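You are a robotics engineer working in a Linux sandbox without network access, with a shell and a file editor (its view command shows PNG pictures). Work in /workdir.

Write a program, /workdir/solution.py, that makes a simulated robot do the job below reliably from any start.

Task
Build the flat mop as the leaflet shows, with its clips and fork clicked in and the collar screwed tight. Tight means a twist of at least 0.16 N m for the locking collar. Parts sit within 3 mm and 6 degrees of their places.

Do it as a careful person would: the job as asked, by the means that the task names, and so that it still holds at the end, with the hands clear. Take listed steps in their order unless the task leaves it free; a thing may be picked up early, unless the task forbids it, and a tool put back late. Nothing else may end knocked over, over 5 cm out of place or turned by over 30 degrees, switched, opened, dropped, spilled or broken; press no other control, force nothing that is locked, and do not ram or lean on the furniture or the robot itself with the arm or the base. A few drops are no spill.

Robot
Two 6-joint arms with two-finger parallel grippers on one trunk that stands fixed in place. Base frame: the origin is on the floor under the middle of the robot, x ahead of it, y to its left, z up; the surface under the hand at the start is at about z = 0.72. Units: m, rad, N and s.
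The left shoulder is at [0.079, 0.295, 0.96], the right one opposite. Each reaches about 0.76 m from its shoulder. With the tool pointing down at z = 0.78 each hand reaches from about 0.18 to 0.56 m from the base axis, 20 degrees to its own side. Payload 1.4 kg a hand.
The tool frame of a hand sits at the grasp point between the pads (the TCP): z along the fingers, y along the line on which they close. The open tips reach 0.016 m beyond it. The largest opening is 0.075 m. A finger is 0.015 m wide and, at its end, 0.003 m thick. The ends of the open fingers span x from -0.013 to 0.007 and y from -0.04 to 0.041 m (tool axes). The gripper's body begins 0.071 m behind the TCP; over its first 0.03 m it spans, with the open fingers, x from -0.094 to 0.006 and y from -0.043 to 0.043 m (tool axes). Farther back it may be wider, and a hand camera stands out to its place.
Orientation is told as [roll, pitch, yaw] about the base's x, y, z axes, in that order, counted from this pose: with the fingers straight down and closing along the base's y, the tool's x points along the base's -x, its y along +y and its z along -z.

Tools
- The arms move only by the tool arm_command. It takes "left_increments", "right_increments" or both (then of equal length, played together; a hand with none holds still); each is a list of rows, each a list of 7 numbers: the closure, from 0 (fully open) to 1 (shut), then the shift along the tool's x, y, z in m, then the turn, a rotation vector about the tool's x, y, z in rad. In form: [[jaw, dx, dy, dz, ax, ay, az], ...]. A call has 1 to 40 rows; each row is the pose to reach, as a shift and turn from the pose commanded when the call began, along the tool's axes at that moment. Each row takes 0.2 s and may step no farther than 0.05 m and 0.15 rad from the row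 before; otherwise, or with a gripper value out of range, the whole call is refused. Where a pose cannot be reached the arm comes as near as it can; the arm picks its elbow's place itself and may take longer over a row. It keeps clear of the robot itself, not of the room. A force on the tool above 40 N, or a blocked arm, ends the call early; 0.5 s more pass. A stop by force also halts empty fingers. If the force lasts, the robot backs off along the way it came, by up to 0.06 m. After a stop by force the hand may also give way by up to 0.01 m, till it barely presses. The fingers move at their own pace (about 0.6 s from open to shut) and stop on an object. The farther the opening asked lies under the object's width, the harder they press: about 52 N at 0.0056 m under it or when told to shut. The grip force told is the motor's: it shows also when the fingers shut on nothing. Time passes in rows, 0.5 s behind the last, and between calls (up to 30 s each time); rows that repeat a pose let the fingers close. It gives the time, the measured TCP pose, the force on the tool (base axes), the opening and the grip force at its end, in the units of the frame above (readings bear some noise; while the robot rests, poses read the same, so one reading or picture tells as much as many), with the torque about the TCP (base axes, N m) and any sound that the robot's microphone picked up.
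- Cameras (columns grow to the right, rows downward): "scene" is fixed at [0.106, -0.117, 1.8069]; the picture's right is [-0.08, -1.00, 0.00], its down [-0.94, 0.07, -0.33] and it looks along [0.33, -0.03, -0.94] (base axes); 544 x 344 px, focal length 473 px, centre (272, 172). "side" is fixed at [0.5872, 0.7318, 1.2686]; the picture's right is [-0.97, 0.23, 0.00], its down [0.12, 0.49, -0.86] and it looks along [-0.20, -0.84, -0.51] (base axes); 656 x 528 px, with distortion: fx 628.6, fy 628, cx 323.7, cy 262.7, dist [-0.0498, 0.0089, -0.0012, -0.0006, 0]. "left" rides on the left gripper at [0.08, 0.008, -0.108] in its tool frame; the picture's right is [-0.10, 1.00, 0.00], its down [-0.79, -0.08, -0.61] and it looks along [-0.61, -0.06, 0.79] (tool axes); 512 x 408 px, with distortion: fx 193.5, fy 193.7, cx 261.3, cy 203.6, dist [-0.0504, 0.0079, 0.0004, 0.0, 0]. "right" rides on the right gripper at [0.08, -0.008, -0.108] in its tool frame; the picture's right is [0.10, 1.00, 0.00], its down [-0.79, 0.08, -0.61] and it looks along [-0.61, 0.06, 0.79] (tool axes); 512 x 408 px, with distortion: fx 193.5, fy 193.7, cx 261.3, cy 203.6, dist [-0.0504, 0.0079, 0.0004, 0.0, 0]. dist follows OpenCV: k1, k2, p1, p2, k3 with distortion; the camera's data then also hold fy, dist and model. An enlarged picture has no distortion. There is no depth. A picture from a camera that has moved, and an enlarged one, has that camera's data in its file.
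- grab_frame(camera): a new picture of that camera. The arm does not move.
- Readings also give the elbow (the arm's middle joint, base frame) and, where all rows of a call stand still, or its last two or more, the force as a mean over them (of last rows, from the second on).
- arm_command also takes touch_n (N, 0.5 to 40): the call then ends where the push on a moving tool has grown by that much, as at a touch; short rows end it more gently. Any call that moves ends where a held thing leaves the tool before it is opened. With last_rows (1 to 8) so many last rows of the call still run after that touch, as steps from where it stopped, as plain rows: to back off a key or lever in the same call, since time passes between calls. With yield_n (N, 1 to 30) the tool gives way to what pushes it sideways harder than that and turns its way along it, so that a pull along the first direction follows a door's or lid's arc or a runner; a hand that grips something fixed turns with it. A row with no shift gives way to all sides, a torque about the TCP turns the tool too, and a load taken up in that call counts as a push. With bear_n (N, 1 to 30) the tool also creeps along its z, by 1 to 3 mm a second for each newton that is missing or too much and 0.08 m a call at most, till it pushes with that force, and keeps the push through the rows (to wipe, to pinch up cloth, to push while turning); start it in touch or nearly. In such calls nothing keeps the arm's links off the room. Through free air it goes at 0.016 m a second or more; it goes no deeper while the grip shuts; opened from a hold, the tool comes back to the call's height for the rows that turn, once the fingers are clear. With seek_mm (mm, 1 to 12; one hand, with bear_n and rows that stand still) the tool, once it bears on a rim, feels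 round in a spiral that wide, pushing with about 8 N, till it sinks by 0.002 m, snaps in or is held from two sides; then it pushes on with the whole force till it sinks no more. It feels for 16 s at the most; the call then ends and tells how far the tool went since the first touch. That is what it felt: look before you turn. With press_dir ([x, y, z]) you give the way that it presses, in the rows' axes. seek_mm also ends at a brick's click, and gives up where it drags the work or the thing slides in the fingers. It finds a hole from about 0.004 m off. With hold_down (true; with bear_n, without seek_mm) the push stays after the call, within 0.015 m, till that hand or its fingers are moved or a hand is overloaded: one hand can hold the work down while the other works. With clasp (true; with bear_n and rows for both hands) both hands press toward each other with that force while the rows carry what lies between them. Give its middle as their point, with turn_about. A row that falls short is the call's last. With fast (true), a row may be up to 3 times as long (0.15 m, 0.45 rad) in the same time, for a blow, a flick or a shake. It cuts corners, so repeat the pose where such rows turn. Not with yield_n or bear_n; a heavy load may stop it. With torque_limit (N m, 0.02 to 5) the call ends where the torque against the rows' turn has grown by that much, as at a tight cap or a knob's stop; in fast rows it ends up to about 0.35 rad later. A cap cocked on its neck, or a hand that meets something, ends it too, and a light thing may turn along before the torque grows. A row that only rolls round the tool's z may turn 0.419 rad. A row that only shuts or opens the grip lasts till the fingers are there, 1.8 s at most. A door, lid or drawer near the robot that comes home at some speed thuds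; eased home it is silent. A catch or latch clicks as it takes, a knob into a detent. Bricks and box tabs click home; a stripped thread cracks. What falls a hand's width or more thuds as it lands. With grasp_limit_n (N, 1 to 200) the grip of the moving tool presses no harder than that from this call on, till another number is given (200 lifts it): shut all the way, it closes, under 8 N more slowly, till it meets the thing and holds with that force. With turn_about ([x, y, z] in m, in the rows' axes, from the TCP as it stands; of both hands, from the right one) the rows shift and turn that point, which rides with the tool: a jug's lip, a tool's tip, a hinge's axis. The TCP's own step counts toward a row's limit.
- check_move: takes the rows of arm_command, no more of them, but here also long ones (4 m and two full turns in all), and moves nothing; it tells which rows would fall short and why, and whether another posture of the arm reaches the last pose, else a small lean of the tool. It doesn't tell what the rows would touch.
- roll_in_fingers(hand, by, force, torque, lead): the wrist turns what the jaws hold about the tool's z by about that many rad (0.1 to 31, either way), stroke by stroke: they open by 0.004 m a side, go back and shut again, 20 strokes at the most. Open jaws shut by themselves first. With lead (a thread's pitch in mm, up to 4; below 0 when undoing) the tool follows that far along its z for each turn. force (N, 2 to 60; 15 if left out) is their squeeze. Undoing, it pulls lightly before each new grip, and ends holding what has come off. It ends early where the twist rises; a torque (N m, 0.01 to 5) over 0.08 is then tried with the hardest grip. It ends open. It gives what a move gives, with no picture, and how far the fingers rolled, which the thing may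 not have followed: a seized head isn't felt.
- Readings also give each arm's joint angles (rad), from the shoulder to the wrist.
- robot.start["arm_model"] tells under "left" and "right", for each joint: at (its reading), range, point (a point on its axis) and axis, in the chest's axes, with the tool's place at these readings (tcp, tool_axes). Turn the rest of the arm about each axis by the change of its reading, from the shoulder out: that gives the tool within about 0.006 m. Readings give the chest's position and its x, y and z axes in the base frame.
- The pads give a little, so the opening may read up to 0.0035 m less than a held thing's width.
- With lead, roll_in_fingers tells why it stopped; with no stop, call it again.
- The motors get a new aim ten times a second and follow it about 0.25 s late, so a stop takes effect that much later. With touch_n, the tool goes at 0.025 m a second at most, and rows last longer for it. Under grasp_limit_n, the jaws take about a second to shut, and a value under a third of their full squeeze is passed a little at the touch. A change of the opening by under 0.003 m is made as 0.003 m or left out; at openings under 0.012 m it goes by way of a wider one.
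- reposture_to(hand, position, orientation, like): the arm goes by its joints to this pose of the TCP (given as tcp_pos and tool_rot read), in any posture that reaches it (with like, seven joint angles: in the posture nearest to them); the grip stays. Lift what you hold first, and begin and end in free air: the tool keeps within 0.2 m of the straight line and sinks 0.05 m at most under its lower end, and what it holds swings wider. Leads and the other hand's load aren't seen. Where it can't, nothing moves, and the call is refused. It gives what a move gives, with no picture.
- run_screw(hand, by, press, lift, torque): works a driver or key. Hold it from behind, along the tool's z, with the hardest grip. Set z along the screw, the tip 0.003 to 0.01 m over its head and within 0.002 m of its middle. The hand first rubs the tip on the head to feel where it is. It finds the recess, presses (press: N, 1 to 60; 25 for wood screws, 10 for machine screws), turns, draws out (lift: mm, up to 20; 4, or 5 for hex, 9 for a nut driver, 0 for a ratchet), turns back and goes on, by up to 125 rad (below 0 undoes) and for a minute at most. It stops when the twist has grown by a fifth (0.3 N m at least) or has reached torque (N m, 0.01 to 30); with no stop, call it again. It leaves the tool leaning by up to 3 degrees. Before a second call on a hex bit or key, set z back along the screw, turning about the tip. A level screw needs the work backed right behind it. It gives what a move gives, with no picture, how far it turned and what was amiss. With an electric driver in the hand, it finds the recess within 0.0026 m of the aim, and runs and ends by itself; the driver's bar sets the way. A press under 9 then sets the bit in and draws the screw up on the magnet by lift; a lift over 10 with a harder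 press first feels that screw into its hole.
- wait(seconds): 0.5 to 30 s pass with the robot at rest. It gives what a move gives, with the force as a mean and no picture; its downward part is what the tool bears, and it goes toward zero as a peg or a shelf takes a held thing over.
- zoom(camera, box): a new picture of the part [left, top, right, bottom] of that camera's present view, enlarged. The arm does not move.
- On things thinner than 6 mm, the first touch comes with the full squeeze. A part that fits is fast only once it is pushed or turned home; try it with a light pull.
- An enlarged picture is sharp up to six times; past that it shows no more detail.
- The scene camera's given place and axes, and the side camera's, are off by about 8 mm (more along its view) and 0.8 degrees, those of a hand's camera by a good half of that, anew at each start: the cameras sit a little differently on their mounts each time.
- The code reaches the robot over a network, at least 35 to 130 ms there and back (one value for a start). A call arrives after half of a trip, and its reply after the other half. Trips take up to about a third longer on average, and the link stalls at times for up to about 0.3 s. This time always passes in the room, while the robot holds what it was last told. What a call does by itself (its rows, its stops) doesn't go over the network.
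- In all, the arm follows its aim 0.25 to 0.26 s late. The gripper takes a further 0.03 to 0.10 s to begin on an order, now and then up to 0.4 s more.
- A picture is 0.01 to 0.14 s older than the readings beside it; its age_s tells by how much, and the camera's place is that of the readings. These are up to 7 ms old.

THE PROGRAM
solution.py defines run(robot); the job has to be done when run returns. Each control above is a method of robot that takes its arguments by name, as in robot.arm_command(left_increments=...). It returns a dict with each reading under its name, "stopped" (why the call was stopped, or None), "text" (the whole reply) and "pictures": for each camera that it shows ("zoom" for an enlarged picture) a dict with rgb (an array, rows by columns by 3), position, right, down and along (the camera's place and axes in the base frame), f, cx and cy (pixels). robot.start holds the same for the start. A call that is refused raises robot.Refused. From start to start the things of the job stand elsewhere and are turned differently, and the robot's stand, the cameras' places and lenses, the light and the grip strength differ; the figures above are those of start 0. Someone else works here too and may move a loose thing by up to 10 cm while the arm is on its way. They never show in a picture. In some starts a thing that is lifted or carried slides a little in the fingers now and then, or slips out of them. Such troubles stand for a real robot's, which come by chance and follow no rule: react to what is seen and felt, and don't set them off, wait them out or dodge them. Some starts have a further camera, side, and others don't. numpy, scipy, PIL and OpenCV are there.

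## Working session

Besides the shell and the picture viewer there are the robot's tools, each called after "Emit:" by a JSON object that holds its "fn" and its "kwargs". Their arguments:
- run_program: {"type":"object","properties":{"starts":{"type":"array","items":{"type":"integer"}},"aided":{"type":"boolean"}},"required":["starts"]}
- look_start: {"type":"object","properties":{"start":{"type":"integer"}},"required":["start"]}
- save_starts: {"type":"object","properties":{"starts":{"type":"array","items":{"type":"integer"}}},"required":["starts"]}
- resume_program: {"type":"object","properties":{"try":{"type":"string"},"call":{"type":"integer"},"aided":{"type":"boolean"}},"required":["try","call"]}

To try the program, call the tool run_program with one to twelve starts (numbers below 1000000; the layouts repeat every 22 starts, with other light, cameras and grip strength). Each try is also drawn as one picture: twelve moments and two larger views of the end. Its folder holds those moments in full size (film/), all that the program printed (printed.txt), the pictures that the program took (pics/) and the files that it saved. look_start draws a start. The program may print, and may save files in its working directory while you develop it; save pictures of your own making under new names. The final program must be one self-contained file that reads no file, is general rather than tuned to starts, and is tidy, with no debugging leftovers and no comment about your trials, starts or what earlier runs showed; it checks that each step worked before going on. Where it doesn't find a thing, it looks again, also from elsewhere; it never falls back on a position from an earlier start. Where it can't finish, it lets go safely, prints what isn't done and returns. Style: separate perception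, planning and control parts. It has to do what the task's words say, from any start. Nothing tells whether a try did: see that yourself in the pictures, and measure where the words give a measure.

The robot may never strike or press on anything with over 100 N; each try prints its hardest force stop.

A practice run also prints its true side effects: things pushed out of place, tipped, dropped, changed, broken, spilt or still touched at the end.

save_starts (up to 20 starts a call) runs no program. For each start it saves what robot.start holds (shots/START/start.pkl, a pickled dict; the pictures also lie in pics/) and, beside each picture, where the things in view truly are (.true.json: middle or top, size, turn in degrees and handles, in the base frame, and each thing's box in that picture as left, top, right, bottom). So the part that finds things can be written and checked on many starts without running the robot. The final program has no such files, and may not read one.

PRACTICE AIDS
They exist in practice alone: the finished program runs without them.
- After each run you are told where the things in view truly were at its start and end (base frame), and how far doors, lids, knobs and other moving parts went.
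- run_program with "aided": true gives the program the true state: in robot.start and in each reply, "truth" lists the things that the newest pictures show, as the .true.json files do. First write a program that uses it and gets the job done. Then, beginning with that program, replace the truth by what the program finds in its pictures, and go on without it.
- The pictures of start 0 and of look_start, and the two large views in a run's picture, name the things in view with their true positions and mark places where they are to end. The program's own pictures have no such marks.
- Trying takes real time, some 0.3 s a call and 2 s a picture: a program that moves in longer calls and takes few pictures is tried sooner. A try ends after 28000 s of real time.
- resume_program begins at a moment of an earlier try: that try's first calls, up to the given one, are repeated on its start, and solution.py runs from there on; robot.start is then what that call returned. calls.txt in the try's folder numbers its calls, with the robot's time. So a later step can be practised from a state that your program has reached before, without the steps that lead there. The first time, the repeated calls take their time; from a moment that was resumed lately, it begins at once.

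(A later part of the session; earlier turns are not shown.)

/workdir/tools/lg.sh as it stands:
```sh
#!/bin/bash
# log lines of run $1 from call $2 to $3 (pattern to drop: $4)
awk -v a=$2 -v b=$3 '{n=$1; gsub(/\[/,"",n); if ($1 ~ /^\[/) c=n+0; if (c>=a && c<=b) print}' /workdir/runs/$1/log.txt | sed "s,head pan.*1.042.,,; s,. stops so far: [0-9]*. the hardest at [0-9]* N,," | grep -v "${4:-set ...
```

```bash
cd /workdir; cat src/e_vision.py; diff src_bak_033/j_fitter.py src/j_fitter.py | head -150
```

```text
# =============================================================================
# Perception: the cameras and what is known of the table
# =============================================================================

def camera_pose(picture):
    axes = np.c_[picture["right"], picture["down"], picture["along"]]
    return pose(Rotation.from_matrix(axes).as_matrix(), picture["position"])


def around(point, radius):
    return point + radius * np.vstack([np.eye(3), -np.eye(3)])


def table_patch(xs, ys):
    return np.array(list(itertools.product(xs, ys, (TABLE_Z, TABLE_Z + 0.05))))


class Cameras:
    """Takes enlarged pictures of chosen places and gives each one its camera's true pose."""

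    def __init__(self, link, arms):
        self.link, self.arms = link, arms
        self.lenses = {name: link.readings["pictures"][name] for name in ("scene", *HANDS)}
        self.mounts = {name: camera_pose(lens) for name, lens in self.lenses.items()}
        for hand, arm in arms.items():
            self.mounts[hand] = inv(arm.reading) @ self.mounts[hand]
        self.chromas = {name: (0.0, 0.0) for name in self.lenses}

    def pose(self, name):
        return self.arms[name].tool @ self.mounts[name] if name in HANDS else self.mounts[name]

    def frame(self, name, points):
        """The part of the camera's plain picture that holds these points."""
        lens = self.lenses[name]
        size = np.array(lens["rgb"].shape[1::-1])
        if points is None:
            return [0, 0, *map(int, size)]
        local = apply(inv(self.pose(name)), points)
        rays = np.clip(local[:, :2] / np.maximum(local[:, 2:], 0.01), -1.6, 1.6)
        k1, k2 = lens.get("dist", (0, 0))[:2]
        squares = (rays**2).sum(axis=1, keepdims=True)
        uv = np.clip((lens["cx"], lens["cy"]) + lens["f"] * rays * (1 + k1 * squares + k2 * squares**2), 0, size)
        half = size / 2 * np.clip((np.ptp(uv, axis=0) / size).max(), 1 / 6, 1)
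        middle = np.clip((uv.min(axis=0) + uv.max(axis=0)) / 2, half, size - half)
        return [int(v) for v in np.r_[middle - half, middle + half]]

    def look(self, name, points=None):
        reply = self.link.call("zoom", camera=name, box=self.frame(name, points))
        picture, blockers = reply["pictures"]["zoom"], []
        for hand, arm in self.arms.items():
            if hand == name or name not in HANDS:
                solids = finger_solids(arm.width) + (HAND_BODY[:1] if hand == name else HAND_BODY)
                blockers += [solid.moved(arm.tool) for solid in solids]
        return View(picture["rgb"], self.pose(name), picture["f"], (picture["cx"] - 0.5, picture["cy"] - 0.5),
                    self.chromas[name], blockers)

    def balance(self, name):
        """Learns the table's colour in this camera's pictures; gives its whole view."""
        view = self.look(name)
        uv = view.project(disc(0.2, 0.01) + (0.45, -0.1, TABLE_Z))
        self.chromas[name] = view.table_chroma = np.median(chroma(sample(view.image, uv[view.shows(uv)])), axis=1)
        return view

    def fit_mount(self, hand):
        """Corrects a hand camera's place by the open fingers that it shows; tells whether they were clear."""
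        arm = self.arms[hand]
        view = self.look(hand, apply(arm.tool, mm((20, 57, 10), (-20, -57, 10))))
        view.camera, view.blockers = self.mounts[hand], []
        fit = fit_fingertips(view, arm.width)
        if fit.support > 0.8:
            self.mounts[hand] = inv(fit.pose) @ self.mounts[hand]
        return fit.support > 0.8

    def tiles(self, name):
        """Views that together cover the table."""
        return [self.look(name, table_patch(xs, (y - 0.23, y + 0.23)))
                for y in (-0.45, -0.08, 0.29) for xs in ((0.2, 0.52), (0.46, 0.8))]


class World:
    """Where the plate, the parts and the things around them are."""

    def __init__(self, calibration):
        self.calibration = calibration
        self.built, self.loose = [], []
        self.stand = self.leaflet = self.bare = None
        self.wall = -0.55

    @property
    def plate(self):
        return self.calibration.plate()

    def built_things(self):
        return [Thing(PLATE, self.plate)] + [Thing(kind, self.plate @ seat) for kind, seat in self.built]

    def fixtures(self):
        return self.built_things() + [thing for thing in (self.stand, self.leaflet) if thing]

    def assembly(self):
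        """The shape of the plate with the parts on it; those that may lie loosely only block the view."""
        return sum(((kind.shape if kind in (CLIP, FORK, SOCKET) else kind.shape.faceless(3 * MM)).moved(seat)
                    for kind, seat in self.built), PLATE.shape)

    def free_seats(self, step):
        return [seat for seat in step.seats if not any(seat is taken for _, taken in self.built)]

    def obstacles(self, without=None):
        solids = [box((-1, -2, 0), (2, self.wall + 0.01, 2)), box((-1, 0.58, 0), (2, 2, 1.05))]
        solids += [solid for thing in self.built_things() for solid in thing.solids]
        solids += [thing.hull.grown(5 * MM) for thing in self.loose if thing is not without]
        return solids + [thing.hull.grown(margin) for thing, margin in ((self.stand, 2 * MM), (self.leaflet, 0.015)) if thing]

    def blockers(self, without=None):
        return [solid for thing in self.fixtures() + self.loose if thing is not without for solid in thing.solids]


@dataclass
class Load:
    """A part in a hand, with its poses: where it lay, and in the tool's frame as last seen and as gripped or slid to."""
    hand: str
    kind: Kind
    width: float
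    lay: np.ndarray
    pose: np.ndarray
    gripped: np.ndarray
    troubles: int = 0

    @property
    def cloud(self):
        return apply(self.pose, self.kind.cloud)

    @property
    def grasp(self):
        return Grasp(inv(self.pose), self.width)


def find_plate(cameras, wide):
    """The plate's pose as the scene camera sees it."""
    fits = []
    for place in teal_patches(wide):
        view = cameras.look("scene", around(place, 0.19))
        fits.append(find_near(PLATE, rest_poses(PLATE, place), view, 0.06, 10))
        if fits[-1].score > SURE:
            break
    best = max(fits, key=lambda fit: fit.score, default=None)
    if best is None or best.score < LIKELY:
        raise Trouble("the plate is not in sight")
    return best.pose


def fit_plate(cameras, world, hand, radius=0.0, close_ups=(), load=None):
    """Fits the plate in a hand's view; with a radius, it is first searched for that far around its last place."""
    arm, T = cameras.arms[hand], world.plate
    views = [cameras.look(hand, np.vstack([around(corner, 0.01 + radius) for corner in world.built_things()[0].hull.corners])),
             *close_ups]
    things = world.loose + [world.stand] + [load and Thing(load.kind, arm.tool @ load.pose)]
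    blockers = [solid for thing in things if thing for solid in thing.solids]
    shape, starts = world.assembly(), [T]
    if radius:
        turned, grain = [T @ turn(Z * a * radius) for a in (-4, -2, 0, 2, 4)], max(3 * MM, radius / 6)
        starts += match(shape, turned, disc(radius, grain), views[0], grain, blockers, keep=2)
    if radius > 0.02:
        starts.append(find_near(PLATE, turned[1:4], views[0], radius, 10, blockers).pose)
    fit = max((fit_edges(shape, T, views, belief(0.01, 0.05), 4 * MM, blockers) for T in starts), key=lambda fit: fit.score)
    if fit.score < 0.45:
        raise Trouble("the plate is not where it was")
    return fit


def sight_plate(cameras, world, hand, *hints):
    """Fits the plate in a hand's view, which corrects both its place and the arm's errors; gives its pose.

    What this view tells little about is taken from the earlier ones.
    """
    arm, fit = cameras.arms[hand], fit_plate(cameras, world, hand, *hints)
    in_tool = inv(arm.tool) @ fit.pose
    world.calibration.update(hand, arm.reading, fit)
    seen, known = arm.tool @ in_tool, belief(1.2 * MM, 0.3 * DEG)
    step = np.linalg.solve(fit.information / 4 + known, known @ gap(seen, world.plate))
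    note("   fused", step[:3] * 1000, step[3:] / DEG, "of", gap(seen, world.plate)[:3] * 1000)
    return nudge(seen, step)


def sight_load(view, tool, load, blockers=()):
    """The load as a view shows it in the fingers, where it may have slid or, if nothing else fits, swung far."""
    pads, held = tool @ shift(PADS), shift(-PADS) @ load.gripped
    shape = load.kind.shape.moved(held)
    prior = belief(mm(1.5, 0.5, 1.5), 0.5 * DEG, tool[:3, :3])
    fit = kept = fit_edges(shape, tool @ load.pose @ inv(held), [view], prior, 2.5 * MM, blockers, pads)
    prior = belief(mm(3, 0.5, 3), np.array([0.7, 2, 0.7]) * DEG, tool[:3, :3])
    for swings in ((0,), range(-42, 43, 6)):
        swung = [pads @ turn(Y * a * DEG) for a in swings]
        starts = match(shape, swung, disc(0.014, 2 * MM, tool[:3, 0], tool[:3, 2]), view, 2 * MM, blockers)
        slid = max((fit_edges(shape, T, [view], prior, 3 * MM, blockers) for T in starts),
                   key=lambda fit: fit.score, default=kept)
        note("   slid?", kept.score, slid.score, gap(pads, slid.pose)[:3] @ tool[:3, :3] * 1000, gap(pads, slid.pose)[3:] @ tool[:3, 1] / DEG)
        if slid.score > fit.score + 0.18 and slid.support * slid.count > fit.support * fit.count:
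            fit = slid
        if fit.score > 0.45:
            break
    if fit.score < 0.25:
        raise Trouble(f"the {load.kind.name} is not seen in the fingers")
    seen = inv(tool) @ fit.pose @ held
    return replace(load, pose=seen, gripped=load.gripped if fit is kept else seen)


def sight_thing(cameras, world, hand, thing, radius):
    """The pose of a loose thing within the radius of its last place, and the hand's view that shows it.

    The socket looks much the same after a quarter turn, and is taken to be turned as before.
    """
    kind, blockers = thing.kind, world.blockers(thing)
    view = cameras.look(hand, np.vstack([around(corner, radius + 0.005) for corner in thing.hull.corners]))
    lean = 2 * DEG if kind is TUBE else 0.6 * DEG
    prior = belief((0.02, 0.02, 2.5 * MM), (lean, lean, 0.3))
    turns = (0,) if not kind.period and thing.pose[2, 2] > 0.9 else (-10, 0, 10)
    poses = [turn(Z * a * DEG, thing.middle) @ thing.pose for a in turns]
    fits = [fit_edges(kind.shape, T, [view], prior, 3 * MM, blockers)
            for T in match(kind.shape, poses, disc(radius, 2 * MM), view, 2 * MM, blockers, keep=2)]
    if kind is not TUBE and all(fit.score < 0.7 for fit in fits):
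        fits.append(find_near(kind, rest_poses(kind, thing.middle, 1), view, radius, 2, blockers))
    fit = max(fits, key=lambda fit: fit.score, default=None)
    if fit is None or fit.score < LIKELY:
        raise Trouble(f"the {kind.name} is not where it was")
    if kind is SOCKET and abs(fit.pose[:3, 0] @ thing.pose[:3, 0]) < 0.7:
        fit = fit_edges(kind.shape, fit.pose @ QUARTER_TURN, [view], prior, 2 * MM, blockers)
    return fit.pose, view


def sight_tube(view, foot, blockers):
    """The pose of the tube, which leans by its play over the pose of its foot."""
    fits = []
    for T in match(TUBE.shape, [foot], disc(0.02, 1.5 * MM), view, 1.5 * MM, blockers):
        T = pose(align(Z, apply(T, TUBE_LENGTH * Z) - foot[:3, 3]) @ foot[:3, :3], foot[:3, 3])
        fits.append(fit_edges(TUBE.shape, T, [view], belief(1.5 * MM, 4 * DEG), 2 * MM, blockers, foot))
    fit = max(fits, key=lambda fit: fit.score, default=None)
    if fit is None or fit.score < LIKELY or angle(fit.pose[:3, 2], Z) > 5 * DEG:
        raise Trouble("the tube is not seen in the socket")
    return fit.pose


def sight_knob(view, place):
    """Where the end of the tube's knob is, near a place under the collar; or None."""
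    shape, prior = knob_shape(), belief(mm(5, 5, 1), 0.2 * DEG)
    starts = match(shape, [shift(place)], disc(7 * MM, 1 * MM), view, 1 * MM)
    fit = max((fit_edges(shape, T, [view], prior, 1.5 * MM) for T in starts), key=lambda fit: fit.support, default=None)
    return fit.pose[:3, 3] if fit and fit.support > 0.7 else None


def sight_seated(view, step, seat, blockers):
    """The fit of a part in its seat or anywhere on the last of its way there."""
    kind, way = step.kind, seat[:3, :3] @ step.way
    rolled = [seat @ turn(X * a * DEG) for a in (range(-40, 41, 10) if kind is PIN else [0])]
    starts = match(kind.shape, rolled, np.outer(np.arange(-min(step.depth, 0.04), 2 * MM, 1.5 * MM), way), view, 1.5 * MM, blockers)
    shifts, turns = ((3, 0.8, 0.8), (10, 2, 2)) if kind is PIN else ((2, 2, 2), (2, 2, 2))
    prior = belief(mm(*shifts), np.array(turns) * DEG, seat[:3, :3])
    fit = fit_edges(kind.shape, seat, [view], prior, 2.5 * MM, blockers)
    for T in starts:
        other = fit_edges(kind.shape, T, [view], prior, 2.5 * MM, blockers)
        fit = other if other.score > fit.score + 0.05 else fit
    return fit
14c14
<     """A part that has been let go in its seat: whether it clicked, and whether it has been found to be home."""
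---
>     """A part that has been let go in its seat, and whether it has been found to be home."""
17d16
<     clicked: bool
120c119,120
<         """Tries the pin in one hole after the other. The light plate gives way if it sticks, so each is checked by sight."""
---
>         """Steers the pin through one hole after the other. The light plate gives way if it sticks, so this goes by sight."""
>         arm, lag = self.arms[self.load.hand], 0.0
122,123c122,124
<         for depth in mm(7, 17, 29, 41):
<             self.advance(step, seat, depth)
---
>         at_mouth = shift((self.lacking(step, seat) - step.depth) * step.way) @ inv(seat) @ arm.tool
>         for depth in mm(6, 12, 20, 29, 35, 40, 45):
>             arm.slide(seat @ shift((depth - lag) * step.way) @ at_mouth, 0.003)
126,128c127,130
<                 seat = sight_plate(self.cameras, self.world, self.load.hand, 0.012, (), self.load) @ on_plate
<             note("IN pin entered", (step.depth - self.lacking(step, seat)) * 1000, "of", depth * 1000, self.arms[self.load.hand].push @ seat[:3, :3])
<             if step.depth - self.lacking(step, seat) < depth - 3.8 * MM:
---
>                 seat = sight_plate(self.cameras, self.world, arm.hand, 0.012, (), self.load) @ on_plate
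>             before, lag = lag, depth - step.depth + self.lacking(step, seat)
>             note("IN pin", depth * 1000, "lag", lag * 1000, arm.push @ seat[:3, :3], gap(np.eye(4), inv(seat) @ arm.tool @ self.load.pose) * np.r_[[1000] * 3, [1 / DEG] * 3])
>             if lag > max(4.2 * MM, before + 2.5 * MM):
171c173
<             if arm.clicked() or not arm.exert(-force * Z, apply(arm.tool, point)):
---
>             if self.link.latched or not arm.exert(-force * Z, apply(arm.tool, point)):
173c175
<             note("PRESS", force, apply(arm.tool, point) * 1000, arm.push, arm.heard)
---
>             note("PRESS", force, apply(arm.tool, point) * 1000, arm.push, self.link.latched)
177c179
<         """Pushes a part that lies that far short of its seat home with the fingertips; gives the hand and if it clicked."""
---
>         """Pushes on a part that lies that far short of its seat, with the fingertips or by a pinch; gives the hand."""
188,189c190
<         arm.heard = []
<         with arm.way_back():
---
>         with arm.way_back(visit.grasp.width):
191a193,194
>             if step.kind is SOCKET:
>                 arm.open_to(0)
193a197,198
>             if step.kind is SOCKET:
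>                 arm.open_to(visit.grasp.width)
195c200
<         return arm.hand, arm.clicked()
---
>         return arm.hand
206c211
<             return self.bear(arm, PADS, (9, 14, 18))
---
>             return self.bear(arm, PADS, (9, 14, 18, 22))
208c213
<         note("LACK", self.lacking(step, seat) * 1000, arm.push, arm.heard)
---
>         note("LACK", self.lacking(step, seat) * 1000, arm.push, self.link.latched)
214c219,220
<         arm.heard = []
---
>         if step.kind in SNAPPING:
>             self.link.latched = False
222c228
<         self.last = Fitting(step, visit, step.kind in SNAPPING and arm.clicked())
---
>         self.last = Fitting(step, visit)
267,269c273,274
<         if step.kind in SNAPPING and not fitting.clicked:
<             hand, fitting.clicked = self.press(step, visit.station.seat, max(short, 0))
<             return hand
---
>         if step.kind in SNAPPING and not self.link.latched:
>             return self.press(step, visit.station.seat, max(short, 0))
282c287,288
<             off = self.inspect(step, seat, hand, 1 if fitting.clicked else 3)
---
>             clicked = step.kind in SNAPPING and self.link.latched
>             off = self.inspect(step, seat, hand, 1 if clicked else 3)
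288c294
<         fitting.secured = not no_socket and (fitting.clicked or off is not None and -off[:3, 3] @ step.way < step.slack)
---
>         fitting.secured = not no_socket and (clicked or off is not None and -off[:3, 3] @ step.way < step.slack)
290,292c296,299
<             return
<         del world.built[-1 - no_socket:]
<         self.last, T = None, world.plate @ seat
---
>             return self.refasten() if step.kind in (SOCKET, PIN, TUBE) else None
>         self.unfit(step, off)
>         if no_socket:
>             self.unfit(STEP_OF[SOCKET], None)
295,296d301
<         part = Thing(step.kind, T @ off, out=-(step.depth + off[:3, 3] @ step.way + 0.01) * T[:3, :3] @ step.way)
<         world.loose.append(part)
298c303
<             self.pick(plan_pick(world, None, part), part)
---
>             self.pick(plan_pick(world, None, world.loose[-1]), world.loose[-1])
299a305,317
> 
>     def unfit(self, step, off):
>         """Counts the part fitted last as loose again; off is its pose in its seat's frame, if that is known."""
>         self.last, T = None, self.world.plate @ self.world.built.pop()[1]
>         if off is not None:
>             out = -(step.depth + off[:3, 3] @ step.way + 0.01) * T[:3, :3] @ step.way
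>             self.world.loose.append(Thing(step.kind, T @ off, out=out))
> 
>     def refasten(self):
>         """If the fork has been heard to come loose, presses it back in through the socket."""
>         for _ in range(2):
>             if not self.link.latched:
>                 self.press(STEP_OF[SOCKET], SOCKET_SEAT)
```

```bash
cd /workdir; ls runs | tail -12; tools/lg.sh 035_start27 393 700 'settle\|cmd .*| $\|CHECKPOINT\|lead \[.*run\|fused\|plate 0\|slid?\|plate 1' 210 | head -150
```

```text
031_start13
031_start14
031_start9
032_start10
033_start22
033_start23
033_start24
033_start25
033_start26
033_start27
034_start27
035_start27
[394] plan r26 cost 1.397 at [0.38 -0.12 0.78] spare 191
[395] ~ [-42.24 501.17 263.33] [2.9 -9.67 8.42] lead [2.08 3.66 -11.55] F [-0.68 0.65 -0.1] pi [0.611, -0.088, 0.748] y-144.0 t1 so [0.412, -0.111, 0.783] y14.0 t0 fo [0.412, -0.111, 0.751] y13.0 t0
[396] ~ [-68.65 -3.89 -8.63] [-2.02 0.93 0.36] lead [4.51 3.58 8.35] F [0.12 0.59 1.7] pi [0.335, -0.133, 0.755] y-168.0 t3 so [0.412, -0.111, 0.783] y14.0 t0 fo [0.412, -0.111, 0.751] y13.0 t0
[397] ~ [-61.97 -4.1 -6.77] [-2.49 0.8 0.36] lead [5.86 3.73 6.58] F [0.24 0.16 0.3] pi [0.34, -0.13, 0.758] y-167.0 t3 so [0.412, -0.111, 0.783] y14.0 t0 fo [0.412, -0.111, 0.751] y13.0 t0
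[398] load 0.85 0.69 n69 [0.77 0.35 -0.75 -0.11 -0.03 0.] err [4.7 0.3 -2.2] true [0.34, -0.13, 0.758] yaw -167.0 tilt 3
[399] line 0 [-11.01 -2.6 -6.66] [2.37 0.07 -0.87]
[400] ~ [-49.78 0.76 -0.41] [0.13 0.13 -0.4] lead [5.48 2.12 6.94] F [0.61 0.49 -0.5] pi [0.351, -0.124, 0.764] y-168.0 t1 so [0.412, -0.111, 0.783] y14.0 t0 fo [0.412, -0.111, 0.751] y13.0 t0
[401] ~ [-51.99 -1.37 -1.93] [0.12 0.21 0.] lead [7.48 3.69 8.36] F [1.94 -0.5 0.1] pi [0.349, -0.126, 0.762] y-168.0 t2 so [0.412, -0.111, 0.783] y14.0 t0 fo [0.412, -0.111, 0.751] y13.0 t0
[402] ~ [-49.21 -0.1 -1.29] [0.17 0.32 -0.09] lead [5.27 2.73 8.13] F [1.08 0.29 -1.2] pi [0.351, -0.124, 0.763] y-168.0 t2 so [0.412, -0.111, 0.783] y14.0 t0 fo [0.412, -0.111, 0.751] y13.0 t0
[403] ~ [-49.57 -0.32 0.42] [0.27 0.33 -0.1] lead [5.36 2.89 6.59] F [-0.45 -0.21 -0.9] pi [0.351, -0.125, 0.765] y-168.0 t2 so [0.412, -0.111, 0.783] y14.0 t0 fo [0.412, -0.111, 0.751] y13.0 t0
[404] ~ [-51.36 -0.78 -0.84] [0.28 0.21 -0.1] lead [7.06 3.21 7.75] F [1.19 -0.65 -0.8] pi [0.349, -0.125, 0.764] y-168.0 t2 so [0.412, -0.111, 0.783] y14.0 t0 fo [0.412, -0.111, 0.751] y13.0 t0
[405] load 0.82 0.66 n70 [0.82 0.32 -0.66 -0.01 -0.09 0.07] err [4.8 -0.1 -2.1] true [0.349, -0.125, 0.764] yaw -168.0 tilt 2
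[406] line 1 [-1.09 -0.56 -0.53] [-0.18 -0.01 0.16]
[407] ~ [-50.47 -0.66 0.17] [0.21 0.25 -0.19] lead [6.55 3.49 7.17] F [0.47 -0.71 -0.9] pi [0.35, -0.125, 0.765] y-168.0 t2 so [0.412, -0.111, 0.783] y14.0 t0 fo [0.412, -0.111, 0.751] y13.0 t0
[408] ~ [-49.86 -0.31 0.34] [-0.25 0.11 -0.13] lead [5.74 3.07 6.75] F [1.24 0.05 -1.7] pi [0.351, -0.125, 0.765] y-168.0 t1 so [0.412, -0.111, 0.783] y14.0 t0 fo [0.412, -0.111, 0.751] y13.0 t0
[409] ~ [-50.14 -0.96 -0.46] [0.05 0.36 -0.15] lead [6.11 3.82 7.13] F [0.98 0.82 -0.3] pi [0.351, -0.125, 0.764] y-168.0 t2 so [0.412, -0.111, 0.783] y14.0 t0 fo [0.412, -0.111, 0.751] y13.0 t0
[410] ~ [-50.41 -0.27 -0.47] [0.1 0.36 -0.12] lead [6.56 3.38 7.27] F [2.19 -1.26 0.2] pi [0.35, -0.125, 0.764] y-168.0 t2 so [0.412, -0.111, 0.783] y14.0 t0 fo [0.412, -0.111, 0.751] y13.0 t0
[411] load 0.83 0.65 n69 [0.82 0.26 -0.67 0.06 -0.04 0.2] err [4.5 0.3 -1.7] true [0.35, -0.125, 0.764] yaw -168.0 tilt 2
[412] line 2 [-0.18 -0.36 -0.29] [-0.01 -0.16 0.26]
[413] ~ [-41.09 -0.9 -1.24] [0.02 0.58 -0.24] lead [7.53 3.72 8.18] F [1.44 1.03 0.6] pi [0.359, -0.124, 0.763] y-168.0 t2 so [0.412, -0.111, 0.783] y14.0 t0 fo [0.412, -0.111, 0.751] y13.0 t0
[414] IN pin 6.000 lag 0.888 [1.44 1.03 0.6] [-40.89 -0.98 -0.57 0.18 0.61 -0.26]
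[415] ~ [-35.54 -0.67 -1.16] [-0.06 0.2 0.09] lead [8.17 4.31 8.68] F [0.3 0.96 0.1] pi [0.364, -0.122, 0.763] y-168.0 t2 so [0.412, -0.111, 0.783] y14.0 t0 fo [0.412, -0.111, 0.751] y13.0 t0
[416] IN pin 12.000 lag 1.422 [0.3 0.96 0.1] [-35.42 -0.68 -0.59 0.02 0.18 0.12]
[417] ~ [-28.44 -0.33 -0.78] [-0.05 0.31 -0.28] lead [9.22 4.37 8.91] F [1.71 0.88 -0.1] pi [0.371, -0.12, 0.763] y-168.0 t2 so [0.412, -0.111, 0.783] y14.0 t0 fo [0.412, -0.111, 0.751] y13.0 t0
[418] IN pin 20.000 lag 2.201 [1.71 0.88 -0.09] [-28.2 -0.34 -0.74 0.14 0.2 -0.27]
[419] ~ [-21.71 0.31 -0.95] [-0.19 0.47 -0.35] lead [11.75 3.75 9.78] F [1.94 0.01 -0.7] pi [0.377, -0.119, 0.763] y-168.0 t2 so [0.412, -0.111, 0.783] y14.0 t0 fo [0.412, -0.111, 0.751] y13.0 t0
[420] IN pin 29.000 lag 5.170 [1.94 0.01 -0.7] [-22.17 0.11 -1.01 -0.02 0.42 -0.41]
[421] ~ [-22.38 0.17 -0.94] [-0.24 0.7 -0.27] lead [6.78 3.11 7.67] F [1.57 -0.32 -0.8] pi [0.377, -0.119, 0.763] y-168.0 t2 so [0.412, -0.111, 0.783] y14.0 t0 fo [0.412, -0.111, 0.751] y13.0 t0
[422] ~ [-54.19 -1. -3.39] [-0.03 0.77 0.06] lead [6.43 4.53 9.82] F [-0.27 0.16 0.7] pi [0.347, -0.128, 0.761] y-168.0 t2 so [0.412, -0.111, 0.783] y14.0 t0 fo [0.412, -0.111, 0.751] y13.0 t0
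[423] ~ [-42.08 501.87 262.67] [3.22 -9.71 8.57] lead [2.41 3.7 -11.1] F [-0.43 0.9 -0.2] pi [0.347, -0.128, 0.761] y-168.0 t2 so [0.412, -0.111, 0.783] y14.0 t0 fo [0.412, -0.111, 0.751] y13.0 t0
[424] ~ [-68.63 -3.17 -8.82] [-2.14 1.2 0.29] lead [5.14 3.47 8.46] F [-0.52 0.92 0.3] pi [0.334, -0.133, 0.755] y-168.0 t3 so [0.412, -0.111, 0.783] y14.0 t0 fo [0.412, -0.111, 0.751] y13.0 t0
[425] ~ [-61.64 -3.1 -7.38] [-2.32 0.8 0.19] lead [6.24 3.36 7.19] F [1.04 -0.42 0.7] pi [0.34, -0.129, 0.757] y-168.0 t3 so [0.412, -0.111, 0.783] y14.0 t0 fo [0.412, -0.111, 0.751] y13.0 t0
[426] load 0.79 0.69 n69 [0.76 0.32 -0.76 -0.05 0. 0.1] err [3.8 -0.6 -1.5] true [0.34, -0.129, 0.757] yaw -168.0 tilt 3
[427] line 0 [-11.57 -2.1 -7.58] [2.53 -0.07 -0.57]
[428] ~ [-50.04 0.02 0.22] [0.14 0.27 0.08] lead [6.3 2.79 7.32] F [1.77 0.66 0.] pi [0.35, -0.125, 0.764] y-168.0 t2 so [0.412, -0.111, 0.783] y14.0 t0 fo [0.412, -0.111, 0.751] y13.0 t0
[429] ~ [-50.29 -0.56 -0.47] [0.12 0.51 0.08] lead [6.56 3.27 7.71] F [1.86 0.13 0.7] pi [0.35, -0.126, 0.764] y-168.0 t2 so [0.412, -0.111, 0.783] y14.0 t0 fo [0.412, -0.111, 0.751] y13.0 t0
[430] ~ [-50.4 -1.34 0.57] [-0.07 0.16 0.21] lead [6.81 4.19 6.88] F [1.08 -0.73 -0.6] pi [0.35, -0.126, 0.765] y-168.0 t1 so [0.412, -0.111, 0.783] y14.0 t0 fo [0.412, -0.111, 0.751] y13.0 t0
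[431] ~ [-49.89 -0.19 -0.48] [0.03 0.28 0.26] lead [6.39 3.36 7.7] F [0.96 0.21 -0.9] pi [0.35, -0.125, 0.764] y-168.0 t2 so [0.412, -0.111, 0.783] y14.0 t0 fo [0.412, -0.111, 0.751] y13.0 t0
[432] load 0.85 0.67 n69 [0.84 0.32 -0.7 0.04 -0.06 0.09] err [4.7 -0. -1.7] true [0.35, -0.125, 0.764] yaw -168.0 tilt 2
[433] line 1 [-0.22 -0.29 -0.34] [0.19 0.1 -0.12]
[433] hop [1.1 0.]
[434] ~ [-49.76 -0.37 -1.47] [0.03 0.25 0.1] lead [6.26 3.47 7.21] F [-0.91 -1.45 1.8] pi [0.35, -0.125, 0.763] y-168.0 t2 so [0.412, -0.111, 0.783] y14.0 t0 fo [0.412, -0.111, 0.751] y13.0 t0
[435] ~ [-41.53 -0.64 -1.94] [-0.08 0.38 0.05] lead [8.04 3.49 7.81] F [1.35 0.13 -1.2] pi [0.359, -0.124, 0.762] y-168.0 t2 so [0.412, -0.111, 0.783] y14.0 t0 fo [0.412, -0.111, 0.751] y13.0 t0
[436] IN pin 6.000 lag 1.119 [1.36 0.13 -1.2] [-41.12 -0.64 -1.75 0.05 0.31 -0.21]
[437] ~ [-40.58 -0.98 -1.55] [-0.49 1.01 0.53] lead [13.38 3.97 7.66] F [4.45 0.3 -3.5] pi [0.359, -0.124, 0.763] y-167.0 t3 so [0.412, -0.111, 0.783] y14.0 t0 fo [0.412, -0.111, 0.751] y13.0 t0
[438] IN pin 12.000 lag 7.169 [4.45 0.32 -3.5] [-41.17 -0.98 -1.22 -0.42 0.99 0.73]
[439] ~ [-40.39 -0.44 -1.1] [-0.38 0.9 0.83] lead [5.71 2.72 7.22] F [-0.06 -0.8 0.5] pi [0.36, -0.123, 0.763] y-167.0 t2 so [0.412, -0.111, 0.783] y14.0 t0 fo [0.412, -0.111, 0.751] y13.0 t0
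[440] ~ [-54.23 -0.84 -1.64] [0.01 1.1 0.15] lead [5.48 3.69 7.69] F [-1.08 0.22 1.] pi [0.347, -0.128, 0.762] y-168.0 t3 so [0.412, -0.111, 0.783] y14.0 t0 fo [0.412, -0.111, 0.751] y13.0 t0
[441] ~ [-42.89 502.53 262.48] [3.18 -9.73 8.77] lead [2.28 3.61 -10.89] F [0.49 -0.61 -0.5] pi [0.347, -0.128, 0.762] y-168.0 t3 so [0.412, -0.111, 0.783] y14.0 t0 fo [0.412, -0.111, 0.751] y13.0 t0
[442] ~ [-70.26 -3.45 -8.67] [-2.11 1.52 0.39] lead [6.65 4.18 8.21] F [-0.82 -0.04 0.] pi [0.332, -0.133, 0.755] y-168.0 t4 so [0.412, -0.111, 0.783] y14.0 t0 fo [0.412, -0.111, 0.751] y13.0 t0
[443] ~ [-62.39 -2.7 -7.12] [-2.43 0.83 0.38] lead [6.9 3.43 6.94] F [0.55 0.19 0.6] pi [0.339, -0.13, 0.757] y-168.0 t3 so [0.412, -0.111, 0.783] y14.0 t0 fo [0.412, -0.111, 0.751] y13.0 t0
[444] load 0.80 0.69 n69 [0.79 0.32 -0.78 -0.06 -0.02 0.1] err [4.2 0.1 -1.3] true [0.339, -0.13, 0.757] yaw -168.0 tilt 3
[445] line 0 [-12.18 -2.53 -7.27] [2.53 -0.15 -0.53]
[446] ~ [-49.08 -0.19 -1.29] [0.12 0.38 0.3] lead [5.97 3.24 8.42] F [-2.9 -1.25 2.3] pi [0.352, -0.125, 0.763] y-168.0 t2 so [0.412, -0.111, 0.783] y14.0 t0 fo [0.412, -0.111, 0.751] y13.0 t0
[447] ~ [-49.81 0.52 0.14] [0.29 0.32 -0.03] lead [6.23 2.61 7.45] F [1.2 0.37 -0.8] pi [0.351, -0.124, 0.764] y-168.0 t2 so [0.412, -0.111, 0.783] y14.0 t0 fo [0.412, -0.111, 0.751] y13.0 t0
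[448] ~ [-50.4 -0.56 -0.39] [-0.22 0.18 0.01] lead [6.78 3.44 7.88] F [1.26 0.66 -0.5] pi [0.35, -0.125, 0.764] y-168.0 t2 so [0.412, -0.111, 0.783] y14.0 t0 fo [0.412, -0.111, 0.751] y13.0 t0
[449] load 0.84 0.67 n69 [0.8 0.31 -0.66 0.05 -0.06 0.14] err [4.3 -0.4 -1.6] true [0.35, -0.125, 0.764] yaw -168.0 tilt 2
[450] line 1 [-0.61 -0.37 -0.09] [0.43 0.08 0.12]
[450] hop [-1.1 0.]
[451] ~ [-50.63 -1.29 0.16] [-0.58 0.12 -0.11] lead [6.6 3.87 8.27] F [1.18 -0.24 -0.9] pi [0.35, -0.126, 0.764] y-168.0 t2 so [0.412, -0.111, 0.783] y14.0 t0 fo [0.412, -0.111, 0.751] y13.0 t0
[452] ~ [-49.91 -0.99 2.29] [-0.25 0.01 -0.59] lead [5.83 3.71 6.37] F [1.04 0.1 -0.4] pi [0.351, -0.126, 0.767] y-169.0 t2 so [0.412, -0.111, 0.783] y14.0 t0 fo [0.412, -0.111, 0.751] y13.0 t0
[453] ~ [-50.73 -0.3 0.72] [-0.05 0.14 -0.26] lead [6.63 3.25 7.38] F [0.72 -0.45 -0.9] pi [0.35, -0.125, 0.765] y-168.0 t2 so [0.412, -0.111, 0.783] y14.0 t0 fo [0.412, -0.111, 0.751] y13.0 t0
[454] ~ [-41.34 -0.58 -0.56] [-0.19 0.56 -0.2] lead [8.14 3.27 8.73] F [1.94 1.03 0.2] pi [0.359, -0.124, 0.764] y-168.0 t2 so [0.412, -0.111, 0.783] y14.0 t0 fo [0.412, -0.111, 0.751] y13.0 t0
[455] IN pin 6.000 lag 1.390 [1.95 1.03 0.2] [-41.39 -0.78 0.02 -0.17 0.57 -0.29]
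[456] ~ [-36.6 -0.67 -0.37] [-0.24 0.35 0.14] lead [9.31 3.83 9.7] F [1.86 -0.38 -0.7] pi [0.363, -0.122, 0.764] y-168.0 t2 so [0.412, -0.111, 0.783] y14.0 t0 fo [0.412, -0.111, 0.751] y13.0 t0
[457] IN pin 12.000 lag 2.744 [1.86 -0.38 -0.7] [-36.74 -0.56 0.03 -0.2 0.39 0.07]
[458] ~ [-32.33 -0.26 -0.38] [-0.35 0.69 -0.38] lead [12.84 3.74 10.79] F [1.79 0.25 0.8] pi [0.367, -0.121, 0.764] y-168.0 t2 so [0.412, -0.111, 0.783] y14.0 t0 fo [0.412, -0.111, 0.751] y13.0 t0
[459] IN pin 20.000 lag 6.140 [1.78 0.24 0.8] [-32.14 -0.17 -0.32 -0.17 0.6 -0.38]
[460] ~ [-32.5 0.34 -0.45] [-0.35 0.86 -0.16] lead [6.76 2.7 7.23] F [0.94 0.62 0.2] pi [0.367, -0.121, 0.764] y-168.0 t2 so [0.412, -0.111, 0.783] y14.0 t0 fo [0.412, -0.111, 0.751] y13.0 t0
[461] ~ [-54.94 -1.23 -3.16] [-0.29 0.78 0.27] lead [6.96 4.28 9.23] F [-1.73 0.05 -0.2] pi [0.347, -0.128, 0.761] y-168.0 t2 so [0.412, -0.111, 0.783] y14.0 t0 fo [0.412, -0.111, 0.751] y13.0 t0
[462] ~ [-41.8 502.28 262.46] [3.19 -9.73 8.59] lead [2.27 3.97 -10.88] F [0.06 -0.22 -0.7] pi [0.347, -0.128, 0.761] y-168.0 t2 so [0.412, -0.111, 0.783] y14.0 t0 fo [0.412, -0.111, 0.751] y13.0 t0
[463] ~ [-69.82 -3.98 -8.66] [-2.21 1.43 0.26] lead [6.43 4.85 8.25] F [0.08 0.39 0.7] pi [0.332, -0.134, 0.755] y-168.0 t4 so [0.412, -0.111, 0.783] y14.0 t0 fo [0.412, -0.111, 0.751] y13.0 t0
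[464] ~ [-62.53 -2.6 -7.84] [-2.43 0.8 0.24] lead [7.27 3.47 7.68] F [0.77 0.76 -0.3] pi [0.339, -0.13, 0.756] y-168.0 t3 so [0.412, -0.111, 0.783] y14.0 t0 fo [0.412, -0.111, 0.751] y13.0 t0
[465] load 0.86 0.70 n70 [0.72 0.36 -0.61 -0.05 -0.13 0.11] err [3.9 0. -1.1] true [0.339, -0.13, 0.756] yaw -168.0 tilt 3
[466] line 0 [-12.11 -2.38 -8.22] [2.56 -0.01 -0.47]
[467] ~ [-48.79 -0.75 1.01] [0.07 -0.04 -0.08] lead [6.07 3.65 7.31] F [1.61 -0.63 -0.6] pi [0.351, -0.125, 0.765] y-168.0 t1 so [0.412, -0.111, 0.783] y14.0 t0 fo [0.412, -0.111, 0.751] y13.0 t0
[468] ~ [-49.82 -0.61 0.99] [0.35 0.5 0.35] lead [6.41 4.02 6.61] F [0.77 0.76 0.] pi [0.35, -0.126, 0.765] y-168.0 t2 so [0.412, -0.111, 0.783] y14.0 t0 fo [0.412, -0.111, 0.751] y13.0 t0
[469] ~ [-49.43 0.79 -0.33] [0.12 0.29 -0.16] lead [6. 2.7 7.6] F [0.67 0.27 0.2] pi [0.35, -0.124, 0.764] y-168.0 t2 so [0.412, -0.111, 0.783] y14.0 t0 fo [0.412, -0.111, 0.751] y13.0 t0
[470] ~ [-49.64 0.55 -0.16] [0.21 0.37 0.28] lead [6.03 2.85 7.45] F [0.78 -0.16 -0.6] pi [0.35, -0.125, 0.764] y-168.0 t2 so [0.412, -0.111, 0.783] y14.0 t0 fo [0.412, -0.111, 0.751] y13.0 t0
[471] ~ [-50.78 0.9 -0.19] [0.13 -0.05 -0.05] lead [6.96 2.36 7.43] F [1.29 -0.67 -0.9] pi [0.349, -0.124, 0.764] y-168.0 t1 so [0.412, -0.111, 0.783] y14.0 t0 fo [0.412, -0.111, 0.751] y13.0 t0
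[472] ~ [-50.75 -0.48 0.01] [0.13 -0.05 -0.16] lead [7.15 3.35 7.27] F [1.41 -0.08 -0.3] pi [0.349, -0.125, 0.764] y-168.0 t1 so [0.412, -0.111, 0.783] y14.0 t0 fo [0.412, -0.111, 0.751] y13.0 t0
[473] load 0.90 0.63 n69 [0.94 0.3 -0.92 0.01 0.01 0.11] err [4.3 -0.7 -1.] true [0.349, -0.125, 0.764] yaw -168.0 tilt 1
[474] line 1 [-1.43 -0.6 0.29] [0.03 0.07 0.25]
[474] hop [0. 1.]
[475] ~ [-51.52 -0.1 0.58] [0.11 0.31 -0.08] lead [6.75 3.47 6.92] F [0.78 -0.67 0.] pi [0.349, -0.125, 0.765] y-168.0 t2 so [0.412, -0.111, 0.783] y14.0 t0 fo [0.412, -0.111, 0.751] y13.0 t0
[476] ~ [-51.24 1.49 0.67] [-0.14 0.06 -0.03] lead [6.73 2.07 6.76] F [1.27 -0.26 -0.9] pi [0.349, -0.123, 0.765] y-168.0 t1 so [0.412, -0.111, 0.783] y14.0 t0 fo [0.412, -0.111, 0.751] y13.0 t0
[477] ~ [-50.87 0.24 0.38] [0.13 0.01 -0.31] lead [6.54 3.06 6.9] F [2.16 0.07 -0.2] pi [0.35, -0.125, 0.764] y-168.0 t1 so [0.412, -0.111, 0.783] y14.0 t0 fo [0.412, -0.111, 0.751] y13.0 t0
[478] ~ [-41.41 -0.36 -0.31] [0.01 0.21 -0.25] lead [8.2 3.38 7.73] F [2.65 -0.03 -0.1] pi [0.359, -0.123, 0.764] y-168.0 t2 so [0.412, -0.111, 0.783] y14.0 t0 fo [0.412, -0.111, 0.751] y13.0 t0
[479] IN pin 6.000 lag 1.408 [2.65 -0.03 -0.1] [-41.41 -0.45 -0.11 0.09 0.19 -0.33]
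[480] ~ [-34.26 0.17 -0.49] [0.01 0.1 -0.45] lead [7.05 3.42 8.52] F [1.39 0.33 -0.7] pi [0.366, -0.122, 0.764] y-168.0 t2 so [0.412, -0.111, 0.783] y14.0 t0 fo [0.412, -0.111, 0.751] y13.0 t0
[481] IN pin 12.000 lag 0.067 [1.39 0.33 -0.7] [-34.07 -0.05 -0.45 0.17 0.06 -0.49]
[482] ~ [-29.32 -0.65 -0.47] [-0.21 0.29 -0.03] lead [10.27 4.36 9.46] F [2.22 0.87 0.4] pi [0.37, -0.121, 0.764] y-168.0 t2 so [0.412, -0.111, 0.783] y14.0 t0 fo [0.412, -0.111, 0.751] y13.0 t0
[483] IN pin 20.000 lag 3.619 [2.22 0.87 0.4] [-29.62 -0.47 -0.38 -0.06 0.26 -0.02]
[484] ~ [-21.65 0.1 -0.59] [-0.4 0.34 -0.35] lead [11.28 4.4 10.51] F [1.61 -0.13 0.4] pi [0.378, -0.119, 0.763] y-168.0 t2 so [0.412, -0.111, 0.783] y14.0 t0 fo [0.412, -0.111, 0.751] y13.0 t0
[485] IN pin 29.000 lag 4.616 [1.61 -0.13 0.4] [-21.62 -0.11 -0.78 -0.32 0.24 -0.35]
[486] ~ [-17.92 0.26 -0.87] [-0.31 0.47 -0.25] lead [13.54 4.31 12.07] F [2.57 0.59 0.1] pi [0.382, -0.118, 0.763] y-168.0 t2 so [0.412, -0.111, 0.783] y14.0 t0 fo [0.412, -0.111, 0.751] y13.0 t0
[487] IN pin 35.000 lag 7.021 [2.57 0.59 0.1] [-18.02 0.03 -0.83 -0.19 0.41 -0.29]
[488] ~ [-16.21 -0.35 -0.27] [-0.05 0.71 -0.34] lead [16.64 4.88 12.7] F [1.94 0.01 0.3] pi [0.383, -0.118, 0.763] y-168.0 t2 so [0.412, -0.111, 0.783] y14.0 t0 fo [0.412, -0.111, 0.751] y13.0 t0
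[489] IN pin 40.000 lag 10.593 [1.94 0.01 0.3] [-16.59 -0.21 -0.64 0.06 0.71 -0.26]
[490] ~ [-17.82 -0.39 -0.65] [0.03 1.18 -0.1] lead [8.11 1.88 7.73] F [0.71 0.47 0.5] pi [0.382, -0.118, 0.763] y-168.0 t3 so [0.412, -0.111, 0.783] y14.0 t0 fo [0.412, -0.111, 0.751] y13.0 t0
[491] ~ [-54.71 -1.41 -2.23] [0.09 0.58 -0.2] lead [6.64 3.73 9.19] F [-1.59 -0.29 0.2] pi [0.347, -0.128, 0.762] y-168.0 t2 so [0.412, -0.112, 0.783] y14.0 t0 fo [0.412, -0.111, 0.751] y13.0 t0
[492] ~ [-42.68 502.08 262.03] [3.19 -9.54 8.65] lead [2.44 3.93 -10.38] F [0.88 -0.18 -0.4] pi [0.347, -0.128, 0.762] y-168.0 t2 so [0.412, -0.112, 0.783] y14.0 t0 fo [0.412, -0.111, 0.751] y13.0 t0
[493] ~ [-69.16 -2.33 -8.04] [-2.16 1.24 0.55] lead [5.5 3.13 7.69] F [-0.51 0. 0.1] pi [0.334, -0.132, 0.755] y-168.0 t4 so [0.412, -0.112, 0.783] y14.0 t0 fo [0.412, -0.111, 0.751] y13.0 t0
[494] ~ [-61.6 -2.06 -7.69] [-2.38 0.83 0.13] lead [6.02 2.73 7.51] F [1.69 0.78 0.1] pi [0.34, -0.129, 0.756] y-168.0 t3 so [0.412, -0.112, 0.783] y14.0 t0 fo [0.412, -0.111, 0.751] y13.0 t0
[495] load 0.77 0.70 n69 [0.63 0.33 -0.49 0.02 -0.1 0.11] err [4.3 0. -1.2] true [0.34, -0.129, 0.756] yaw -168.0 tilt 3
[496] line 0 [-10.55 -1.7 -8.33] [2.59 -0.06 -0.33]
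[497] ~ [-50.21 -0.73 -0.23] [-0.23 0.16 0.] lead [6.15 2.88 8.23] F [0.9 0.43 0.2] pi [0.35, -0.125, 0.764] y-168.0 t2 so [0.412, -0.112, 0.783] y14.0 t0 fo [0.412, -0.111, 0.751] y13.0 t0
[498] ~ [-50.77 -0.2 1.06] [0.23 0.14 0.45] lead [6.77 2.84 7.04] F [0.41 0.53 0.] pi [0.349, -0.125, 0.765] y-168.0 t2 so [0.412, -0.112, 0.783] y14.0 t0 fo [0.412, -0.111, 0.751] y13.0 t0
[499] ~ [-51.17 -1.37 0.2] [0.08 0.07 0.15] lead [7.43 3.97 7.55] F [1.41 -0.08 0.6] pi [0.349, -0.126, 0.765] y-168.0 t2 so [0.412, -0.112, 0.783] y14.0 t0 fo [0.412, -0.111, 0.751] y13.0 t0
[500] ~ [-49.76 -0.04 0.46] [0.35 -0.15 0.22] lead [6.33 3.04 7.3] F [1.82 0.45 -0.3] pi [0.35, -0.125, 0.765] y-168.0 t1 so [0.412, -0.112, 0.783] y14.0 t0 fo [0.412, -0.111, 0.751] y13.0 t0
[501] load 0.91 0.63 n69 [0.93 0.29 -0.88 0.02 0. 0.1] err [4.2 -0.1 -1.4] true [0.35, -0.125, 0.765] yaw -168.0 tilt 1
[502] line 1 [-0.35 0.24 0.97] [-0.26 0.1 -0.12]
[503] ~ [-49.48 -0.9 -0.42] [0.16 0.45 -0.14] lead [6.2 3.88 7.64] F [1.51 -1.12 -0.9] pi [0.351, -0.126, 0.764] y-168.0 t2 so [0.412, -0.112, 0.783] y14.0 t0 fo [0.412, -0.111, 0.751] y13.0 t0
[504] ~ [-50.15 0.43 0.19] [0.08 0.15 -0.3] lead [6.95 2.78 6.97] F [2.14 -0.03 -1.] pi [0.35, -0.124, 0.764] y-168.0 t2 so [0.412, -0.112, 0.783] y14.0 t0 fo [0.412, -0.111, 0.751] y13.0 t0
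[505] load 0.91 0.63 n69 [0.89 0.3 -0.81 0.01 -0. 0.12] err [4.2 -0.7 -1.] true [0.35, -0.124, 0.764] yaw -168.0 tilt 2
[506] line 2 [-0.06 0.26 -0.02] [0.06 -0.01 0.34]
[506] hop [0. -1.]
[507] ~ [-49.31 -0.16 -0.82] [0.13 0.31 -0.47] lead [5.93 3. 8.25] F [-0.26 -0.25 -0.4] pi [0.351, -0.125, 0.764] y-169.0 t2 so [0.412, -0.112, 0.783] y14.0 t0 fo [0.412, -0.111, 0.751] y13.0 t0
[508] ~ [-50.49 -0.74 -0.34] [0.12 0.38 -0.07] lead [6.7 3.44 7.91] F [1.45 -0.91 -2.6] pi [0.35, -0.125, 0.764] y-168.0 t2 so [0.412, -0.112, 0.783] y14.0 t0 fo [0.412, -0.111, 0.751] y13.0 t0
[509] ~ [-40.48 -0.77 -1.04] [0.05 0.57 -0.22] lead [7.24 3.19 8.77] F [0.75 0.15 0.1] pi [0.36, -0.124, 0.763] y-168.0 t2 so [0.412, -0.112, 0.783] y14.0 t0 fo [0.412, -0.111, 0.751] y13.0 t0
[510] IN pin 6.000 lag 0.433 [0.75 0.16 0.1] [-40.43 -0.78 -0.72 -0.07 0.51 -0.18]
[511] ~ [-34.73 -0.51 -0.35] [0.11 0.3 -0.16] lead [7.61 2.84 8.49] F [1.23 -0.45 0.] pi [0.365, -0.122, 0.764] y-168.0 t2 so [0.412, -0.112, 0.783] y14.0 t0 fo [0.412, -0.111, 0.751] y13.0 t0
[512] IN pin 12.000 lag 0.811 [1.23 -0.45 -0.] [-34.81 -0.39 -0.11 0.17 0.3 -0.17]
[513] ~ [-28.17 -0.55 -0.67] [0.1 0.32 -0.06] lead [9.05 2.59 8.58] F [1.29 -1.18 0.7] pi [0.372, -0.121, 0.763] y-168.0 t2 so [0.412, -0.112, 0.783] y14.0 t0 fo [0.412, -0.111, 0.751] y13.0 t0
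[514] IN pin 20.000 lag 2.196 [1.29 -1.19 0.7] [-28.2 -0.64 -0.59 0.27 0.26 -0.23]
[515] ~ [-19.47 -0.45 -0.61] [-0.16 0.39 0.04] lead [9.37 2.27 8.75] F [1.98 -0.31 0.8] pi [0.38, -0.119, 0.763] y-168.0 t2 so [0.412, -0.112, 0.783] y14.0 t0 fo [0.412, -0.111, 0.751] y13.0 t0
[516] IN pin 29.000 lag 2.715 [1.98 -0.31 0.8] [-19.71 -0.36 -0.82 -0.06 0.36 0.03]
[517] ~ [-14.47 -0.49 -0.97] [-0.22 0.51 0.] lead [10.14 1.97 9.49] F [0.8 -0.06 0.6] pi [0.385, -0.118, 0.763] y-168.0 t2 so [0.412, -0.112, 0.783] y14.0 t0 fo [0.412, -0.111, 0.751] y13.0 t0
[518] IN pin 35.000 lag 3.470 [0.8 -0.07 0.6] [-14.47 -0.72 -1.06 -0.07 0.44 -0.04]
[519] ~ [-10.93 -0.74 -1.1] [-0.27 0.57 -0.01] lead [11.61 1.98 10.23] F [2.07 1.1 0.1] pi [0.389, -0.117, 0.763] y-168.0 t2 so [0.412, -0.112, 0.783] y14.0 t0 fo [0.412, -0.111, 0.751] y13.0 t0
[520] IN pin 40.000 lag 4.814 [2.07 1.11 0.1] [-10.81 -0.63 -1.11 -0.1 0.54 0.06]
[521] ~ [-6.95 -0.54 -1.02] [-0.16 0.58 -0.01] lead [12.71 1.8 10.8] F [2.66 -0.96 0.1] pi [0.392, -0.116, 0.763] y-168.0 t2 so [0.412, -0.112, 0.783] y13.0 t0 fo [0.412, -0.111, 0.751] y13.0 t0
[522] IN pin 45.000 lag 6.223 [2.66 -0.95 0.1] [-7.22 -0.28 -1.07 -0.06 0.55 0.11]
[523] ~ [-4.55 -0.03 -0.99] [-0.39 1.85 0.55] lead [19.14 1.37 10.55] F [3.37 -0.48 -0.8] pi [0.395, -0.116, 0.763] y-167.0 t3 so [0.415, -0.111, 0.783] y13.0 t0 fo [0.415, -0.111, 0.751] y13.0 t0
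[523] LACK 4.582 [3.4 0.2 -0.8]
[524] ~ [-3.63 0.33 -0.21] [-0.33 1.62 0.57] lead [20.01 3.86 15.28] F [2.2 0.78 1.5] pi [0.395, -0.115, 0.763] y-167.0 t3 so [0.416, -0.111, 0.783] y13.0 t0 fo [0.416, -0.111, 0.751] y13.0 t0
[524] LACK 3.663 [2. 1.2 1.5] True
[525] ~ [-4.62 0.26 -0.69] [-0.4 1.85 0.83] lead [7.59 2.32 9.63] F [-0.14 -1.2 0.8] pi [0.395, -0.116, 0.763] y-167.0 t3 so [0.416, -0.111, 0.783] y13.0 t0 fo [0.416, -0.111, 0.751] y13.0 t0
[531] SEATED pin [-11.22 -0.11 -1.73 0.66 -2.79 0.12] 0.840 err [9.6 3.2 2.9] true [0.395, -0.116, 0.761] yaw -168.0 tilt 3
[539] pushed [-7.01 -3.99 0.51] [3.2 1.3 -1.1]
[558] SEATED pin [-10.79 -1.17 -0.43 27.18 1.99 1.05] 0.764 err [9.9 2.4 2.9] true [0.396, -0.115, 0.761] yaw -167.0 tilt 12
[567] pushed [-8.06 -3.22 0.62] [2.8 -0.2 -1.6]
[585] SEATED pin [-8.64 -1.08 -1.75 -4.88 -2.56 1.12] 0.900 err [10.4 0.6 1.4] true [0.398, -0.114, 0.761] yaw -167.0 tilt 3
[595] pushed [-5.55 -2.94 -0.02] [2.3 0.7 -0.5]
[612] SEATED pin [-7.82 -0.88 -0.2 -7.42 -1.86 0.68] 0.725 err [8.9 0.9 2.5] true [0.4, -0.114, 0.761] yaw -167.0 tilt 4
[614] SEATED socket [-0.43 0.14 -0.25 0.28 0.58 1.39] 0.925 err [2. -1.1 -0.2] true [0.417, -0.11, 0.783] yaw 13.0 tilt 0
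[614] END
```

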